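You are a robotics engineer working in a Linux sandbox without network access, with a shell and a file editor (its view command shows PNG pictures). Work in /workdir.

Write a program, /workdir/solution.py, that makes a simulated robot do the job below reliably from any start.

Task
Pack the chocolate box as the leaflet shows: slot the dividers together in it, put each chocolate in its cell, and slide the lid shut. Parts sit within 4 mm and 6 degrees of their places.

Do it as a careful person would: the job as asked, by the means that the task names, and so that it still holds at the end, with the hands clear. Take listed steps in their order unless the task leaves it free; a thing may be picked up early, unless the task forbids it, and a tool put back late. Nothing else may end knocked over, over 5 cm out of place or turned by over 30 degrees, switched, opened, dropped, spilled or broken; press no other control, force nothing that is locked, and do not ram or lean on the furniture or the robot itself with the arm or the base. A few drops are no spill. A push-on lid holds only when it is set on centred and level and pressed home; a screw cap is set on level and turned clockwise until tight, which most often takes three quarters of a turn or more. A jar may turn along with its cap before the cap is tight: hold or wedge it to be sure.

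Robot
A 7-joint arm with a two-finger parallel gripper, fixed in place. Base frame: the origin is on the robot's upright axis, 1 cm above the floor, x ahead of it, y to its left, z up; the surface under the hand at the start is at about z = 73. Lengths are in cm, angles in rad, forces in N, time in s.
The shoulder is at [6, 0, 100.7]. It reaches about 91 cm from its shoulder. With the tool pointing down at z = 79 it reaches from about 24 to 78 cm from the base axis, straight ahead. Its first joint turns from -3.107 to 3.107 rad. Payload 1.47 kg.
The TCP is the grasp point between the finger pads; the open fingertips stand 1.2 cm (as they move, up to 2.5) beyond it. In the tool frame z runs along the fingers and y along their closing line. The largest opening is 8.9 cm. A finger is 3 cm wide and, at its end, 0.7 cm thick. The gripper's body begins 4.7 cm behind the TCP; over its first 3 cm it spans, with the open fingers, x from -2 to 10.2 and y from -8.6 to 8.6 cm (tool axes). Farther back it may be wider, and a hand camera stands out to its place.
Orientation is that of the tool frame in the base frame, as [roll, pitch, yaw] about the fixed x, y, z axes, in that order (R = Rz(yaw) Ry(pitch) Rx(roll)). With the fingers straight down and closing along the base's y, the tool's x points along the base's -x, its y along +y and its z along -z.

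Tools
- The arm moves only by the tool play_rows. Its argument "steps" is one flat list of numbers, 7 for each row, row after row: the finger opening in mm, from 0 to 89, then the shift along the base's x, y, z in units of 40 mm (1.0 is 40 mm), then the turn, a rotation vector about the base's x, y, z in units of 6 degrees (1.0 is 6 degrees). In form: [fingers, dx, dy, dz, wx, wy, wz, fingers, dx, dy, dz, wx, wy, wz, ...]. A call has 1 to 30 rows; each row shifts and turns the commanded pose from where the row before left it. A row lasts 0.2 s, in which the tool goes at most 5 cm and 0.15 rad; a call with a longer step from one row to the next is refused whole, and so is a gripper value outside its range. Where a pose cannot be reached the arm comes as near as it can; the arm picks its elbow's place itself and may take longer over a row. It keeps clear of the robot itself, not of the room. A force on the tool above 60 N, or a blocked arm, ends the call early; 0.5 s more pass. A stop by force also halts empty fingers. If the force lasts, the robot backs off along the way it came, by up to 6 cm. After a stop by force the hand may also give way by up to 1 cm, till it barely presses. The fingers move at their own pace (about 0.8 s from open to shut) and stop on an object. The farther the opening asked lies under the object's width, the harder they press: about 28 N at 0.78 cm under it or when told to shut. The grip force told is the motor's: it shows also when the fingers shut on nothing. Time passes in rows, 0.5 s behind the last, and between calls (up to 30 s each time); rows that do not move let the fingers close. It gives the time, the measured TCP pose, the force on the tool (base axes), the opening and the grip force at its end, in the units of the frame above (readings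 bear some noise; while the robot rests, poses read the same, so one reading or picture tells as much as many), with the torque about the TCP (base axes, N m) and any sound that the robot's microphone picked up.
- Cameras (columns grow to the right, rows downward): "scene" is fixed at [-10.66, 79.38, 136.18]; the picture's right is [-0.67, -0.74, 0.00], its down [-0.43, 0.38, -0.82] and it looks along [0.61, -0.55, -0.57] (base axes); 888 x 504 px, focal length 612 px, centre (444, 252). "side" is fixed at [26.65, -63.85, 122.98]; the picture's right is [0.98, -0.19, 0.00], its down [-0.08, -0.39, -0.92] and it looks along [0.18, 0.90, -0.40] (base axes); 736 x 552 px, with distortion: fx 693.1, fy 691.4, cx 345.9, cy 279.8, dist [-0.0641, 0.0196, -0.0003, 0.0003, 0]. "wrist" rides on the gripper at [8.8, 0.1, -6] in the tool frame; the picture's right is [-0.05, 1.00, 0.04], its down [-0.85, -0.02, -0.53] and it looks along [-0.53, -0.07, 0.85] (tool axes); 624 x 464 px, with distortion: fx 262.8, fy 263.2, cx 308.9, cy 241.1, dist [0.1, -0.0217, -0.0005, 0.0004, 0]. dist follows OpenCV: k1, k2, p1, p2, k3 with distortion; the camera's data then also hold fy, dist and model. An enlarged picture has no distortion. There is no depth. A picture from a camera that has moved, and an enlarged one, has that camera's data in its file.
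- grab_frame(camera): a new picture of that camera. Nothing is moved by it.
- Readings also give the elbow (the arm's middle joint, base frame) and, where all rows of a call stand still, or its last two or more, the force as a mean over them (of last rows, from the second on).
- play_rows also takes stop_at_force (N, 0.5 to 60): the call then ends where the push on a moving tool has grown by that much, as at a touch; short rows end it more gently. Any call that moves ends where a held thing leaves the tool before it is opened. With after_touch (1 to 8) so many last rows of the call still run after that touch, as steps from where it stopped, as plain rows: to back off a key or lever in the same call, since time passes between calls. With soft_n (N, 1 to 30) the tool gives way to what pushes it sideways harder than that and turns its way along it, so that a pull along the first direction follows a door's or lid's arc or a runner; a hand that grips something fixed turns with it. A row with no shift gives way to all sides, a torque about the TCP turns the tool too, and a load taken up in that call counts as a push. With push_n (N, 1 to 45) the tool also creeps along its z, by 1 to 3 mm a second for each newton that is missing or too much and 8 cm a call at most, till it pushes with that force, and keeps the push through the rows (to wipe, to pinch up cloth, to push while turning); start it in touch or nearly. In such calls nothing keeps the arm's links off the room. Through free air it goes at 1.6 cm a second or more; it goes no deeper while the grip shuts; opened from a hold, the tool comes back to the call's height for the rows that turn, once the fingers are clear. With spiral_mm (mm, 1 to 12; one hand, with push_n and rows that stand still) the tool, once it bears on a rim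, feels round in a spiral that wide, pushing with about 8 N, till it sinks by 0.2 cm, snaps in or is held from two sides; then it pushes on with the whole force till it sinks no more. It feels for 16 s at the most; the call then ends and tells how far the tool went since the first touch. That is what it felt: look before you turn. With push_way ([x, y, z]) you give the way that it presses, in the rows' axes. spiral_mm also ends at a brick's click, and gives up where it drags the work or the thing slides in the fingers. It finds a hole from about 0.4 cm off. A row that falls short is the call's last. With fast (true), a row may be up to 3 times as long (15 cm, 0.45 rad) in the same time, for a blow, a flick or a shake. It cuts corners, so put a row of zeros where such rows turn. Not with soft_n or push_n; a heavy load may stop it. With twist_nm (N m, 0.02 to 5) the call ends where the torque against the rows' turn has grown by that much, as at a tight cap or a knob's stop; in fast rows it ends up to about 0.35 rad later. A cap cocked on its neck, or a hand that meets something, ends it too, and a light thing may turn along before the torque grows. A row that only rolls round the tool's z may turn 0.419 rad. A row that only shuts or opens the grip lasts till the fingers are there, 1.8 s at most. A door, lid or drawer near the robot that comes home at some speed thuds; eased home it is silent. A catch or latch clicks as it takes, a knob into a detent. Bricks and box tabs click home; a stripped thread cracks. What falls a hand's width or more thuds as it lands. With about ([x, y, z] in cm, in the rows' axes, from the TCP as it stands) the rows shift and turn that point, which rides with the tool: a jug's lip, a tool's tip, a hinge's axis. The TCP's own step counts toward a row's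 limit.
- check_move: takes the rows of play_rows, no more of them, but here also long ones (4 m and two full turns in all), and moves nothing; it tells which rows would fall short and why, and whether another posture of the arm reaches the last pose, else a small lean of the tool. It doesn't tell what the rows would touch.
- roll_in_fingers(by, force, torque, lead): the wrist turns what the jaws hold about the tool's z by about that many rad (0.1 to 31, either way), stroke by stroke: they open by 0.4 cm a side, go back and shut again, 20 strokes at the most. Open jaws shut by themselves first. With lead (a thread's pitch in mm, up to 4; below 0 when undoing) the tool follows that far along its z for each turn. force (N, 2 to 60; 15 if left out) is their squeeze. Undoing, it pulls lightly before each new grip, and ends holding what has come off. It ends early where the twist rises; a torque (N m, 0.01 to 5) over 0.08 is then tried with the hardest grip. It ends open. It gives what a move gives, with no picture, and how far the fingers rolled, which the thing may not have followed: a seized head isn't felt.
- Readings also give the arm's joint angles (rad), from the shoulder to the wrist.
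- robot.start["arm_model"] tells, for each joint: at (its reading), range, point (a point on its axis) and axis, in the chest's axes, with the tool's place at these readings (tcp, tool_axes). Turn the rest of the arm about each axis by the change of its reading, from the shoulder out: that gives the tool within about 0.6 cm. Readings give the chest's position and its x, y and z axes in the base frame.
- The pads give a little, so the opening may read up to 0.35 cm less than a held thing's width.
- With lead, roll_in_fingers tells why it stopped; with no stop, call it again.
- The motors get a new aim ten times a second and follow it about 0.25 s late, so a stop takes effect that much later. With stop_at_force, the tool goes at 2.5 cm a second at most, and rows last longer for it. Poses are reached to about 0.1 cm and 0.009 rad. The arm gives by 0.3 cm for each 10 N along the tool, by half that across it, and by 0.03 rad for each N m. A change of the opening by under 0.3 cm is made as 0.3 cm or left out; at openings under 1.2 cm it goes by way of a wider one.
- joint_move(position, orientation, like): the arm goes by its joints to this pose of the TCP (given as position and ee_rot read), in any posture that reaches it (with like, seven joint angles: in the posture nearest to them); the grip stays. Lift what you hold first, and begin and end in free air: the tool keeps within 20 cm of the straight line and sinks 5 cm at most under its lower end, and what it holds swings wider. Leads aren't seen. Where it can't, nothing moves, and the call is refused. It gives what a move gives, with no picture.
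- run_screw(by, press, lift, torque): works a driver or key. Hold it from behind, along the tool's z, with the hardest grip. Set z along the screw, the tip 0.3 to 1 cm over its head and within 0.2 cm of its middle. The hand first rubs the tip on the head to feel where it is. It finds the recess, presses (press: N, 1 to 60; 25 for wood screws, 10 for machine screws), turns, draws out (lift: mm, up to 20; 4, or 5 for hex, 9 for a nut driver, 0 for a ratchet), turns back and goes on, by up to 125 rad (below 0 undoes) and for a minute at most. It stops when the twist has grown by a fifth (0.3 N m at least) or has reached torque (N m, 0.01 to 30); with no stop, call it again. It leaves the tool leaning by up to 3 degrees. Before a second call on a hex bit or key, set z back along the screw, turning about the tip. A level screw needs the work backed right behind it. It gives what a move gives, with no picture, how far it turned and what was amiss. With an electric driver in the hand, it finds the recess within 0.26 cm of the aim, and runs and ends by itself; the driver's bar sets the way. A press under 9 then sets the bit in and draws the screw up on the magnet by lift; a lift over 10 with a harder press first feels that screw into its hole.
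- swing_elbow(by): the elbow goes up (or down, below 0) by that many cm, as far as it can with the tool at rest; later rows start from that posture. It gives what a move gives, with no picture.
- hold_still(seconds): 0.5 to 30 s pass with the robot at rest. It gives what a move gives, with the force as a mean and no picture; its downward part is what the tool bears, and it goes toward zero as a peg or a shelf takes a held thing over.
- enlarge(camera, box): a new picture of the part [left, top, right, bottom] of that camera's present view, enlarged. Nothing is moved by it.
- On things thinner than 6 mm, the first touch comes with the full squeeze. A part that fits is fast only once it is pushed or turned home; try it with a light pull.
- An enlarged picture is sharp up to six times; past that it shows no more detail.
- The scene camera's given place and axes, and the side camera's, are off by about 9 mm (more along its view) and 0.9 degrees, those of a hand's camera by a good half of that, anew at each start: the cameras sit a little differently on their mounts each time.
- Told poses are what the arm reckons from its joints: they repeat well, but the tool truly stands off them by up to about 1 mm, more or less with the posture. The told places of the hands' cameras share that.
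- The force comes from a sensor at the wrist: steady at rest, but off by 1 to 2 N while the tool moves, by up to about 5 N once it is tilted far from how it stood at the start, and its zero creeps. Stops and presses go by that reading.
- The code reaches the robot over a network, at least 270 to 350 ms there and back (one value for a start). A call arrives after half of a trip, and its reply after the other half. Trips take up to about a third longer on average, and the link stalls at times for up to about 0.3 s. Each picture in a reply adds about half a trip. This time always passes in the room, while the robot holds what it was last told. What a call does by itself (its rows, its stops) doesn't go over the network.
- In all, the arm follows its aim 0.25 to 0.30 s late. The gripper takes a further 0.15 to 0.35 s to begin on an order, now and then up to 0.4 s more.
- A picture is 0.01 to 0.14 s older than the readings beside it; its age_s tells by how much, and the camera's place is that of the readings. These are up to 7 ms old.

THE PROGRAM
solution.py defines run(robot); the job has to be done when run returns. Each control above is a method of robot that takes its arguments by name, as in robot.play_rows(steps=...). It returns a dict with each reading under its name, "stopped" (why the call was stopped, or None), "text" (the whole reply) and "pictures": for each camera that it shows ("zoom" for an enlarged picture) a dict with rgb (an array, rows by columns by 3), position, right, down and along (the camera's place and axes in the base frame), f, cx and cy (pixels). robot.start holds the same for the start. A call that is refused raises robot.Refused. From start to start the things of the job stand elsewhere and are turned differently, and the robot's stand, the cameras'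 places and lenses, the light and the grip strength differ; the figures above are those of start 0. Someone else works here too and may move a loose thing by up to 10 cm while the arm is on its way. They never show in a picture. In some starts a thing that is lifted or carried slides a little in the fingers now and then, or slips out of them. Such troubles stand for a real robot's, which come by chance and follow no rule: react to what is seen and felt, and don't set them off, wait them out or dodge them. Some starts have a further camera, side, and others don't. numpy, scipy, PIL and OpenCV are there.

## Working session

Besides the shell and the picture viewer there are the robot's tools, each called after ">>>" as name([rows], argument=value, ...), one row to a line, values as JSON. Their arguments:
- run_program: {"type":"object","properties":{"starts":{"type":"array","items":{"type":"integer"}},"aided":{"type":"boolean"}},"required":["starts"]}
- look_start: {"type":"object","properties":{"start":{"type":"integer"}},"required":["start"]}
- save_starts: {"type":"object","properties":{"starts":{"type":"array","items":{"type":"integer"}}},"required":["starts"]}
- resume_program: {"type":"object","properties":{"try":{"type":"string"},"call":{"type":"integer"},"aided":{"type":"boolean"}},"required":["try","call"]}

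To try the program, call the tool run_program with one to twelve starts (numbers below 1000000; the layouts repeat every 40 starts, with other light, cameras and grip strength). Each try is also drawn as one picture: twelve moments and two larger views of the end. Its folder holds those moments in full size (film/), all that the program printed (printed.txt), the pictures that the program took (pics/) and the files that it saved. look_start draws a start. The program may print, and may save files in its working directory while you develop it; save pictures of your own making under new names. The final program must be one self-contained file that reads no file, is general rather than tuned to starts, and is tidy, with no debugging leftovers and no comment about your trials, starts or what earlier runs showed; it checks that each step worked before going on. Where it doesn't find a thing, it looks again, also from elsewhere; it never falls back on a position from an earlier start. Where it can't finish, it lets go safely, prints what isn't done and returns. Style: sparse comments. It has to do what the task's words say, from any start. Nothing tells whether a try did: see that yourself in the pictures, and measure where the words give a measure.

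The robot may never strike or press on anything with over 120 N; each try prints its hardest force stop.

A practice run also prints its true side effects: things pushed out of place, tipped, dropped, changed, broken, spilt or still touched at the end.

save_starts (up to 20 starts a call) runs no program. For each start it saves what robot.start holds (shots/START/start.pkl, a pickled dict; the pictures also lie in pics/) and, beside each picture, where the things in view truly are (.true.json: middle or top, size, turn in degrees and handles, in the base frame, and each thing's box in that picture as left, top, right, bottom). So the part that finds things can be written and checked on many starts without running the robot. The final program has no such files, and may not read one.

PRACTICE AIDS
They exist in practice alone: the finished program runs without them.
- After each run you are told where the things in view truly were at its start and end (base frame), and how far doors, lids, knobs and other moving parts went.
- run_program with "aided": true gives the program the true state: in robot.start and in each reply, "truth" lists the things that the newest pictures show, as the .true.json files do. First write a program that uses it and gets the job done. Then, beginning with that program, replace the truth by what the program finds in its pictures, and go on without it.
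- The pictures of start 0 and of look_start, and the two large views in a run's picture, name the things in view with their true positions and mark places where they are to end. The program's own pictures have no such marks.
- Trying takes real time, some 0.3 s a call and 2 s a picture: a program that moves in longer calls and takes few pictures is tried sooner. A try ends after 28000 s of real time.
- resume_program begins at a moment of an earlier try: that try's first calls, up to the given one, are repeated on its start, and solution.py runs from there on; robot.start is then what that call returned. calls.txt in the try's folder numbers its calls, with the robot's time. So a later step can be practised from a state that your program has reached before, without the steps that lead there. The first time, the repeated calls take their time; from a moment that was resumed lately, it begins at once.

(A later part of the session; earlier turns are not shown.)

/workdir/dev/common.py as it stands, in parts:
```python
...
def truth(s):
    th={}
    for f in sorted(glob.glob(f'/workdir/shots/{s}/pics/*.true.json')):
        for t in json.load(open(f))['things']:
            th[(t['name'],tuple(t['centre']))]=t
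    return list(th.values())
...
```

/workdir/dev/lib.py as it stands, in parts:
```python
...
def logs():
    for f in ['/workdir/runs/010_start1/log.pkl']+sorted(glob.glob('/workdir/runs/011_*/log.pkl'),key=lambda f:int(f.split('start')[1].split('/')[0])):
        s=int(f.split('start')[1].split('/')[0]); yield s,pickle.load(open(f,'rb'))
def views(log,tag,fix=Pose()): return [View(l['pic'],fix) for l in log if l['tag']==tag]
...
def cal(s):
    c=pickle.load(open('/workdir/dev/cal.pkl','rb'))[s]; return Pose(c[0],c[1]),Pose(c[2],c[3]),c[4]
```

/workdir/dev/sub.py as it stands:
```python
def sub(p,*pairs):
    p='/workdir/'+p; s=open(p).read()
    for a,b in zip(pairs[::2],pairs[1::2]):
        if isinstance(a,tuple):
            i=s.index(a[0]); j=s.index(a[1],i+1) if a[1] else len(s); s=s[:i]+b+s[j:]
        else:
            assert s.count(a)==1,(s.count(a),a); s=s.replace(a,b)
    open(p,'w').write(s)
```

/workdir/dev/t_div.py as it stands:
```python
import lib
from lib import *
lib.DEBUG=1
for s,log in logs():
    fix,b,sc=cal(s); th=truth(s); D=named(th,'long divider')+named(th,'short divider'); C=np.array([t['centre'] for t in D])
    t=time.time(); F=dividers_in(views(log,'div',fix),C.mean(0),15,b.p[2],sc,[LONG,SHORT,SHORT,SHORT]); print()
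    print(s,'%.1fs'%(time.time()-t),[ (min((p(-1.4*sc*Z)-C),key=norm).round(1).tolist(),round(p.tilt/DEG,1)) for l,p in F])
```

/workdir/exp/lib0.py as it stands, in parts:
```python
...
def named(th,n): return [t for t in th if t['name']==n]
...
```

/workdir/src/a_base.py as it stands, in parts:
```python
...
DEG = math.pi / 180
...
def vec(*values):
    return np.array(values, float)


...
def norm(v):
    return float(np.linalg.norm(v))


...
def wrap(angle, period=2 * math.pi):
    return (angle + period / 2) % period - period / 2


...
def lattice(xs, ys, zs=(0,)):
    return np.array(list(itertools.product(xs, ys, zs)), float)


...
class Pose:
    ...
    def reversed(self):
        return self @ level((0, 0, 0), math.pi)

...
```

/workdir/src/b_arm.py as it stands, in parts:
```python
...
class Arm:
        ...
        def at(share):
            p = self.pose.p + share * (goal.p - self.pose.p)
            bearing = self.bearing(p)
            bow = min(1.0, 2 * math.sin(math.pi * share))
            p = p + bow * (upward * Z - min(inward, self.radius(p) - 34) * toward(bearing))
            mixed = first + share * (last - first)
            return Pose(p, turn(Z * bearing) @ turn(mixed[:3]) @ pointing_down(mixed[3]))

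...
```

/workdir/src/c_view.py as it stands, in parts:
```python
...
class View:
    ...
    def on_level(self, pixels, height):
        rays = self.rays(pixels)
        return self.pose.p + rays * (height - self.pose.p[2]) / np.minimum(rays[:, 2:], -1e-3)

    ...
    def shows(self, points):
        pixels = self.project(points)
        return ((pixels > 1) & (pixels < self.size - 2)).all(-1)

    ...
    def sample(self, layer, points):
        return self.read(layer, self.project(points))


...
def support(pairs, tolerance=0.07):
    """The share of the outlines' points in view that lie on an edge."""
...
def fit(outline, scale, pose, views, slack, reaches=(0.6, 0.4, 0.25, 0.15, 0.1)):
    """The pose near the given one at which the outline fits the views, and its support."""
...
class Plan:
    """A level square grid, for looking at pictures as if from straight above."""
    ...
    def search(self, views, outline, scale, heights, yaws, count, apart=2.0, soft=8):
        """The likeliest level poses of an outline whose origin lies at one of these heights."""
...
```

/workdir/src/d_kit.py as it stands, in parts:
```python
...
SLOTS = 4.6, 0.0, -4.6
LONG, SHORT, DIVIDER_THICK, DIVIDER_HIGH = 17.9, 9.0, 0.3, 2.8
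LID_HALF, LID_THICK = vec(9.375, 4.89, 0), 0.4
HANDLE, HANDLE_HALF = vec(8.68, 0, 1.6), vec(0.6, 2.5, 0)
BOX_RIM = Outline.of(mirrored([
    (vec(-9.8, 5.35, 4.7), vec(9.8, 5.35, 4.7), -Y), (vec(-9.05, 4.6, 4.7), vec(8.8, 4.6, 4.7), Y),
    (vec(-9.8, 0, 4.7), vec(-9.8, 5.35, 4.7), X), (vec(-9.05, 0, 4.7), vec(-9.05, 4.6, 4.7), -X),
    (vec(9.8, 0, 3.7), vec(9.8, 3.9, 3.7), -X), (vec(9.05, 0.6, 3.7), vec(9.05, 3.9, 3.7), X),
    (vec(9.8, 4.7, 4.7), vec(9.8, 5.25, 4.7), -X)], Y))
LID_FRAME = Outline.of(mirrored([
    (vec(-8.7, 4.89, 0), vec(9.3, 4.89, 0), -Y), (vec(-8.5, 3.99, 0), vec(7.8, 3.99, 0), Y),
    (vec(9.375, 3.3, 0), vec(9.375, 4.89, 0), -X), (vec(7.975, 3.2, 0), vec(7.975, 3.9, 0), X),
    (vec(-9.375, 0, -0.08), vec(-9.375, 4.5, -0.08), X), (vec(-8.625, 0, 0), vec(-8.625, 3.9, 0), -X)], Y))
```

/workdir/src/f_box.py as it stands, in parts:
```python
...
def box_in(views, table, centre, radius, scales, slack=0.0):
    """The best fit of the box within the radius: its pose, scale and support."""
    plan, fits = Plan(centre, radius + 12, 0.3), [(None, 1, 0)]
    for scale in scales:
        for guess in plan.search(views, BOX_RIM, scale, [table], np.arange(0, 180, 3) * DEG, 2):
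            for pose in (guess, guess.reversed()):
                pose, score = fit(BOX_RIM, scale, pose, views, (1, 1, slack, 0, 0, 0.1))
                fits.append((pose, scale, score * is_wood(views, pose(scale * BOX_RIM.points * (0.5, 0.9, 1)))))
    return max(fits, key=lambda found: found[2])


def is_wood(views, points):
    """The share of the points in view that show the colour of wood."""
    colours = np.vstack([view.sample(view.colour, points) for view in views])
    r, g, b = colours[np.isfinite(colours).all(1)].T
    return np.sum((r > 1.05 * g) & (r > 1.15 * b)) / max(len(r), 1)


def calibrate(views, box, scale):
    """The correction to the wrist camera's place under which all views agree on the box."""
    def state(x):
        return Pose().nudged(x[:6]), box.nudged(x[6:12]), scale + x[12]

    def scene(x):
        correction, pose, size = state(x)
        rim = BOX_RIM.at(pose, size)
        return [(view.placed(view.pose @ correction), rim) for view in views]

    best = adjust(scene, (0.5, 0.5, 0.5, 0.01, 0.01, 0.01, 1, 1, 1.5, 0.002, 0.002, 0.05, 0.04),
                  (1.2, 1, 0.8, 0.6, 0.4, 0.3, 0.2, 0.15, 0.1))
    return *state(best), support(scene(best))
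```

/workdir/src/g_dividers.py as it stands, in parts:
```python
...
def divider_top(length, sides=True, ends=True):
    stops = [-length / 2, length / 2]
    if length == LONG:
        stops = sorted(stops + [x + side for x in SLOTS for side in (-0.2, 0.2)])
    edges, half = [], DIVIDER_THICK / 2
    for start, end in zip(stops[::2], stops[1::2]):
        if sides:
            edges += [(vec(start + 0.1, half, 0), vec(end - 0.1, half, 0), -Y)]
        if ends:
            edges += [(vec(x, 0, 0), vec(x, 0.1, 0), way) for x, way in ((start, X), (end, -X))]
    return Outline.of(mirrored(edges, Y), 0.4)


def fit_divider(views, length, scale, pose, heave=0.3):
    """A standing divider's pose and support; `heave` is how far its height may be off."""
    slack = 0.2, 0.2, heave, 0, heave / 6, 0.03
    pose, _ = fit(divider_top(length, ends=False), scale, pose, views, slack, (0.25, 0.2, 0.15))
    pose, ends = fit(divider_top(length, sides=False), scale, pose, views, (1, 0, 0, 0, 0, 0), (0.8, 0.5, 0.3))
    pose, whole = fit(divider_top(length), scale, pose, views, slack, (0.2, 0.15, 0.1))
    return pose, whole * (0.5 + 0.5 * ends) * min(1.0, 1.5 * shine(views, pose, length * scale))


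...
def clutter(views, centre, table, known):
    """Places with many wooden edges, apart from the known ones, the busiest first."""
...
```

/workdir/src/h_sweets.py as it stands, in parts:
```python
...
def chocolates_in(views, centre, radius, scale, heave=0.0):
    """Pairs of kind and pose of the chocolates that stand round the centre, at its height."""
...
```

View /workdir/viz/m.png

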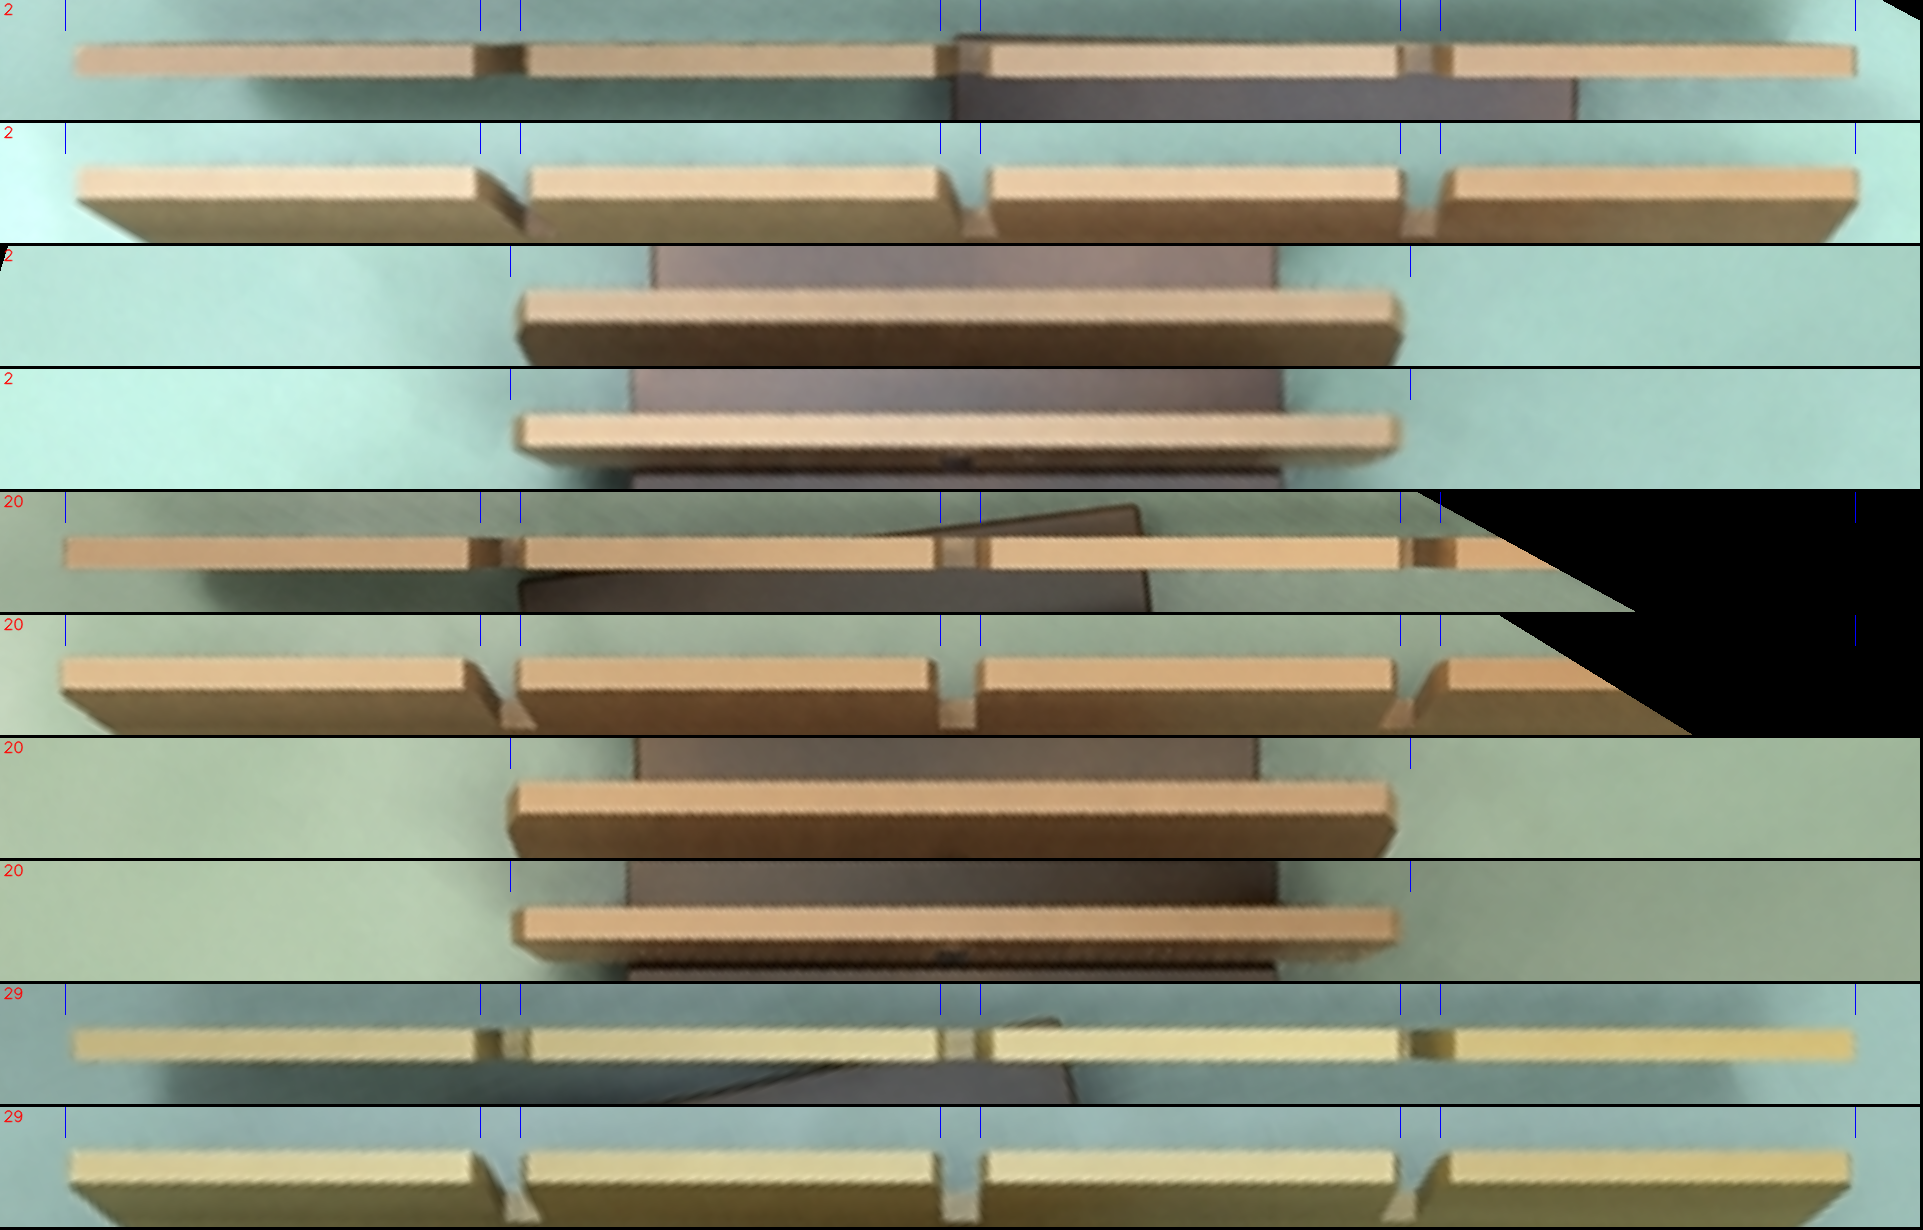

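```bash
cd /workdir/dev && python - <<'E'
from sub import sub
sub('src/d_kit.py','17.9, 9.0, 0.3','17.85, 8.9, 0.3')
sub('src/g_dividers.py',('    stops = [-length','    edges, half'),'''    if length == LONG:
        stops = sorted([-LONG / 2, LONG / 2] + [x + side for x in SLOTS for side in (-0.28, 0.28)])
    else:
        stops = [0.08 - SHORT / 2, SHORT / 2 - 0.08]
''','''    return pose, whole * (0.5''','''    seen = np.any([view.shows(divider_top(length).at(pose, scale).points) for view in views], 0).mean()
    return pose, seen ** 3 * whole * (0.5''')
sub('src/f_box.py',('def is_wood','def calibrate'),'',' * is_wood(views, pose(scale * BOX_RIM.points * (0.5, 0.9, 1)))','')
open('/workdir/src/f_box.py','a').write('''def lid_in(views, centre, radius, scale):
    """The best fit of a lid that lies round the centre, at about its height, and its support."""
    plan, fits = Plan(centre, radius + 12, 0.3), [(None, 0)]
    for view in views:
        for guess in plan.search([view], LID_FRAME, scale, [centre[2]], np.arange(0, 180, 3) * DEG, 4):
            for pose in (guess, guess.reversed()):
                pose, score = fit(LID_FRAME, scale, pose, views, (1, 1, 1, 0.15, 0.1, 0.1),
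                                  (1.2, 1, 0.8, 0.6, 0.4, 0.25, 0.15, 0.1))
                fits.append((pose, score * has_handle(views, pose, scale)))
    return max(fits, key=lambda found: found[1])


def has_handle(views, lid, scale):
    """Near 1 where the dark handle shows on the lighter frame at the expected end."""
    def red(points):
        values = np.concatenate([view.sample(view.colour, lid(scale * points))[:, 0] for view in views])
        return np.median(values[np.isfinite(values)]) if np.isfinite(values).any() else math.nan

    contrast = 1 - red(HANDLE + lattice((-0.3, 0.3), range(-2, 3))) / (red(lattice(range(3, 9), (-4.45, 4.45))) + 1)
    return float(np.clip(np.nan_to_num(contrast) / 0.12, 0, 1))


''')
E
python t_div.py | cut -c1-150; cat > t_lid.py <<'E'
import lib
from lib import *
lib.DEBUG=0
for s,log in logs():
    fix,b,sc=cal(s); th=truth(s); T=named(th,'sliding lid')[0]; tb=b.p[2]; S=views(log,'survey',fix)
    C=[lid_in([v],v.on_level([v.centre],tb+1.5)[0],30,sc) for v in S]; p0,q0=max(C,key=lambda c:c[1])
    p,q=lid_in(views(log,'lid',fix),vec(*T['centre'][:2],tb+1.5),4,sc)
    D=np.mean([t['centre'] for t in th if 't divider' in t['name']],0)
    CH=[t for t in th if 'pral' in t['name'] or 'truf' in t['name']]; CC=np.array([t['centre'] for t in CH])
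    ch0=[chocolates_in([v],v.on_level([v.centre-(0,50)],tb+.6*sc)[0],30,sc) for v in S]
    t=time.time(); ch=chocolates_in(views(log,'choc',fix),vec(*CC.mean(0)[:2],tb+.6*sc),16,sc,.2); t=time.time()-t
    cl=clutter(S,b.p,tb,[(b.p,13),(p.p,13),(CC.mean(0),13)])
    def ev(ch):
        o=[]
        for k,c in ch:
            i=np.linalg.norm((CC-c.p)[:,:2],axis=1).argmin(); o.append(round(norm((CC[i]-c.p)[:2]),2) if CH[i]['name'].startswith(k) else 99)
        return o
    print(s,np.round([c[1] for c in C],2),round(norm(p0.p-p.p),1),'lid %.2f'%q,(p(.6*Z)-T['centre']).round(2),round(wrap(p.yaw/DEG-T['yaw'],360),1),round(p.tilt/DEG,1),T['tilt'],'clut',[round(norm(c-D)) for c in cl],[(sum(e<1 for e in ev(c)),len(c)) for c in ch0],ev(ch),'dz %.2f'%np.mean([c.p[2]-tb-.6*sc for k,c in ch]))
E
python t_lid.py
```

```text
0.96* 1.00* 1.00* 1.00* 0.08 0.08 0.06 0.06 0.06 0.05 0.05 0.05 0.03 0.03 0.02 0.02 0.02 0.01 0.01 0.00 0.00 -0.01 -0.03 
1 3.8s [([-0.0, -0.1, 0.1], 0.1), ([-0.1, 0.0, 0.1], 0.1), ([0.0, 0.0, 0.1], 0.3), ([-0.1, -0.0, 0.1], 0.1)]
0.99* 1.00* 1.00* 0.89* 0.10 0.07 0.06 0.04 0.03 0.03 0.03 0.02 0.02 0.02 0.01 0.01 0.01 0.01 0.01 0.00 -0.00 -0.01 
2 3.7s [([0.0, 0.1, 0.0], 0.1), ([-0.0, 0.0, 0.0], 0.0), ([0.0, 0.1, 0.0], 0.0), ([0.1, -0.0, 0.0], 0.1)]
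0.96* 1.00* 0.97* 0.97* 0.04 0.03 0.03 0.03 0.02 0.02 0.02 0.02 0.02 0.02 0.01 0.01 0.01 0.01 0.01 0.01 0.00 0.00 
4 3.8s [([-0.0, 0.0, 0.0], 0.2), ([0.0, -0.1, 0.0], 0.2), ([0.0, -0.0, 0.0], 0.1), ([0.0, -0.0, 0.0], 0.1)]
1.00* 1.00* 1.00* 0.97* 0.25 0.24 0.22 0.21 0.21 0.04 0.04 0.04 0.04 0.03 0.03 0.03 0.02 0.02 0.01 
5 3.8s [([-0.0, 0.0, 0.0], 0.1), ([-0.0, 0.0, -0.0], 0.2), ([0.0, -0.0, -0.0], 0.0), ([0.1, -0.0, -0.0], 0.2)]
0.99* 1.00* 1.00* 0.96* 0.14 0.09 0.04 0.04 0.03 0.03 0.02 0.02 0.02 0.01 0.01 0.01 0.01 0.01 0.01 0.01 0.00 0.00 0.00 
18 3.6s [([0.1, -0.0, -0.2], 0.2), ([0.1, -0.0, -0.1], 0.2), ([0.1, -0.0, -0.1], 0.1), ([0.0, -0.0, -0.1], 0.1)]
0.92* 1.00* 0.99* 0.93* 0.07 0.06 0.05 0.05 0.05 0.05 0.03 0.03 0.03 0.03 0.02 0.02 0.01 0.01 0.01 0.00 -0.02 
20 3.7s [([-0.0, 0.0, 0.0], 0.1), ([0.1, -0.1, 0.1], 0.2), ([0.0, -0.0, 0.1], 0.3), ([0.1, 0.0, 0.1], 0.2)]
0.95* 1.00* 0.97* 0.91* 0.08 0.08 0.05 0.03 0.01 0.01 0.01 0.01 0.01 0.01 0.01 0.00 0.00 0.00 0.00 0.00 0.00 -0.00 
21 3.8s [([0.0, -0.0, -0.0], 0.0), ([0.1, -0.1, -0.0], 0.2), ([0.0, -0.1, -0.0], 0.2), ([-0.0, -0.1, -0.0], 0.0)]
0.99* 0.01 1.00* 1.00* 0.99* 0.25 0.24 0.21 0.07 0.06 0.05 0.05 0.04 0.02 0.02 0.02 0.01 0.01 0.01 0.01 0.01 0.01 
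26 3.7s [([-0.1, -0.0, 0.1], 0.2), ([-0.1, -0.1, 0.1], 0.2), ([-0.1, -0.1, 0.1], 0.1), ([-0.1, -0.0, 0.1], 0.0)]
1.00* 1.00* 1.00* 0.99* 0.16 0.16 0.15 0.14 0.14 0.14 0.13 0.13 0.13 0.13 0.08 0.08 0.06 0.05 0.04 0.03 
29 3.7s [([-0.1, 0.1, 0.0], 0.2), ([-0.0, 0.1, 0.1], 0.3), ([0.0, 0.0, 0.0], 0.3), ([-0.0, 0.1, 0.0], 0.3)]
0.73* 0.87* 0.81* 0.75* 0.03 0.02 0.02 0.02 0.02 0.02 0.02 0.01 0.01 0.01 
31 3.5s [([0.1, -0.0, -0.0], 0.2), ([0.1, -0.1, -0.0], 0.3), ([0.0, -0.1, -0.0], 0.0), ([0.0, 0.0, -0.0], 0.1)]
0.68* 0.89* 0.86* 0.71* 0.06 0.06 0.05 
36 3.6s [([-0.1, 0.1, 0.1], 0.2), ([-0.1, -0.0, 0.1], 0.5), ([-0.2, 0.1, 0.1], 0.3), ([-0.1, 0.0, 0.2], 0.2)]
0.99* 1.00* 0.97* 0.95* 0.04 0.04 0.03 0.03 0.02 0.02 0.02 0.02 0.01 0.01 0.01 0.01 0.01 0.01 0.01 0.01 -0.00 
39 3.5s [([0.0, 0.1, 0.0], 0.2), ([0.1, 0.1, -0.0], 0.1), ([0.0, -0.0, -0.0], 0.3), ([-0.0, 0.1, -0.0], 0.1)]
1 [1.   1.   0.68] 0.0 lid 0.97 [-0.02 -0.03  0.09] 0.4 0.0 0 clut [1, 34, 29, 42] [(5, 5), (6, 6), (0, 0)] [0.08, 0.05, 0.06, 0.05, 0.07, 0.02, 0.05, 0.05] dz -0.02
2 [0.99 0.99 0.55] 0.1 lid 0.96 [0.   0.05 0.06] -0.4 4.8 5 clut [5, 40, 64, 21] [(5, 6), (6, 6), (0, 0)] [0.06, 0.05, 0.0, 0.0, 0.06, 0.07, 0.04, 0.05] dz -0.02
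4 [1.   0.97 0.53] 0.1 lid 0.87 [-0.01 -0.05 -0.11] 0.3 4.4 5 clut [4, 45, 26, 30] [(7, 7), (6, 6), (1, 1)] [0.03, 0.02, 0.08, 0.04, 0.02, 0.04, 0.06, 0.03] dz 0.06
5 [1.   0.97 1.  ] 0.1 lid 0.97 [-0.02  0.04  0.07] -0.3 0.3 0 clut [1, 28, 104, 31] [(4, 4), (1, 1), (0, 0)] [0.07, 0.01, 0.07, 0.09, 0.01, 0.03, 0.04, 0.02] dz -0.00
18 [0.54 1.   0.99] 0.2 lid 0.89 [ 0.01  0.   -0.03] 0.4 7.1 7 clut [2, 43, 33, 39] [(0, 0), (0, 0), (4, 4)] [0.01, 0.05, 0.06, 0.06, 0.03, 0.01, 0.04, 0.02] dz 0.07
20 [0.94 0.95 0.55] 0.2 lid 0.76 [-0.08 -0.02  0.07] 0.4 0.8 0 clut [4, 29, 35, 62] [(6, 6), (6, 6), (0, 0)] [0.06, 0.02, 0.03, 0.08, 0.08, 0.08, 0.04, 0.08] dz 0.00
21 [0.9  0.97 0.47] 0.0 lid 0.97 [-0.03  0.01 -0.01] -0.2 0.1 0 clut [3, 46, 29, 110] [(5, 5), (5, 5), (1, 1)] [0.05, 0.08, 0.06, 0.07, 0.07, 0.07, 0.11, 0.04] dz 0.06
26 [0.57 0.97 0.99] 0.1 lid 0.97 [-0.11  0.02  0.06] -0.2 4.4 5 clut [2, 28, 45, 28] [(0, 1), (5, 5), (5, 6)] [0.08, 0.09, 0.05, 0.04, 0.01, 0.04, 0.09, 0.07] dz 0.00
29 [1.   1.   0.55] 0.1 lid 1.00 [-0.03  0.08  0.15] 0.1 6.3 6 clut [4, 48, 34, 30] [(6, 6), (0, 0), (0, 0)] [0.04, 0.03, 0.06, 0.04, 0.1, 0.03, 0.1, 0.1] dz -0.01
31 [0.26 0.97 0.95] 0.2 lid 1.00 [ 0.07 -0.04  0.03] -0.3 0.4 0 clut [4, 45, 31, 32] [(0, 0), (0, 0), (5, 5)] [0.07, 0.01, 0.01, 0.08, 0.02, 0.07, 0.05, 0.05] dz 0.11
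36 [1.   0.97 0.31] 0.2 lid 0.88 [-0.04  0.1   0.24] 0.3 5.6 5 clut [2, 48, 26, 29] [(4, 4), (1, 1), (0, 0)] [0.14, 0.1, 0.08, 0.15, 0.13, 0.13, 0.11, 0.11] dz 0.03
39 [0.28 0.91 0.95] 0.2 lid 0.98 [ 0.09 -0.    0.01] 0.5 6.7 7 clut [3, 51, 29, 80] [(0, 0), (1, 2), (7, 7)] [0.01, 0.08, 0.03, 0.01, 0.07, 0.05, 0.03, 0.05] dz 0.05
```

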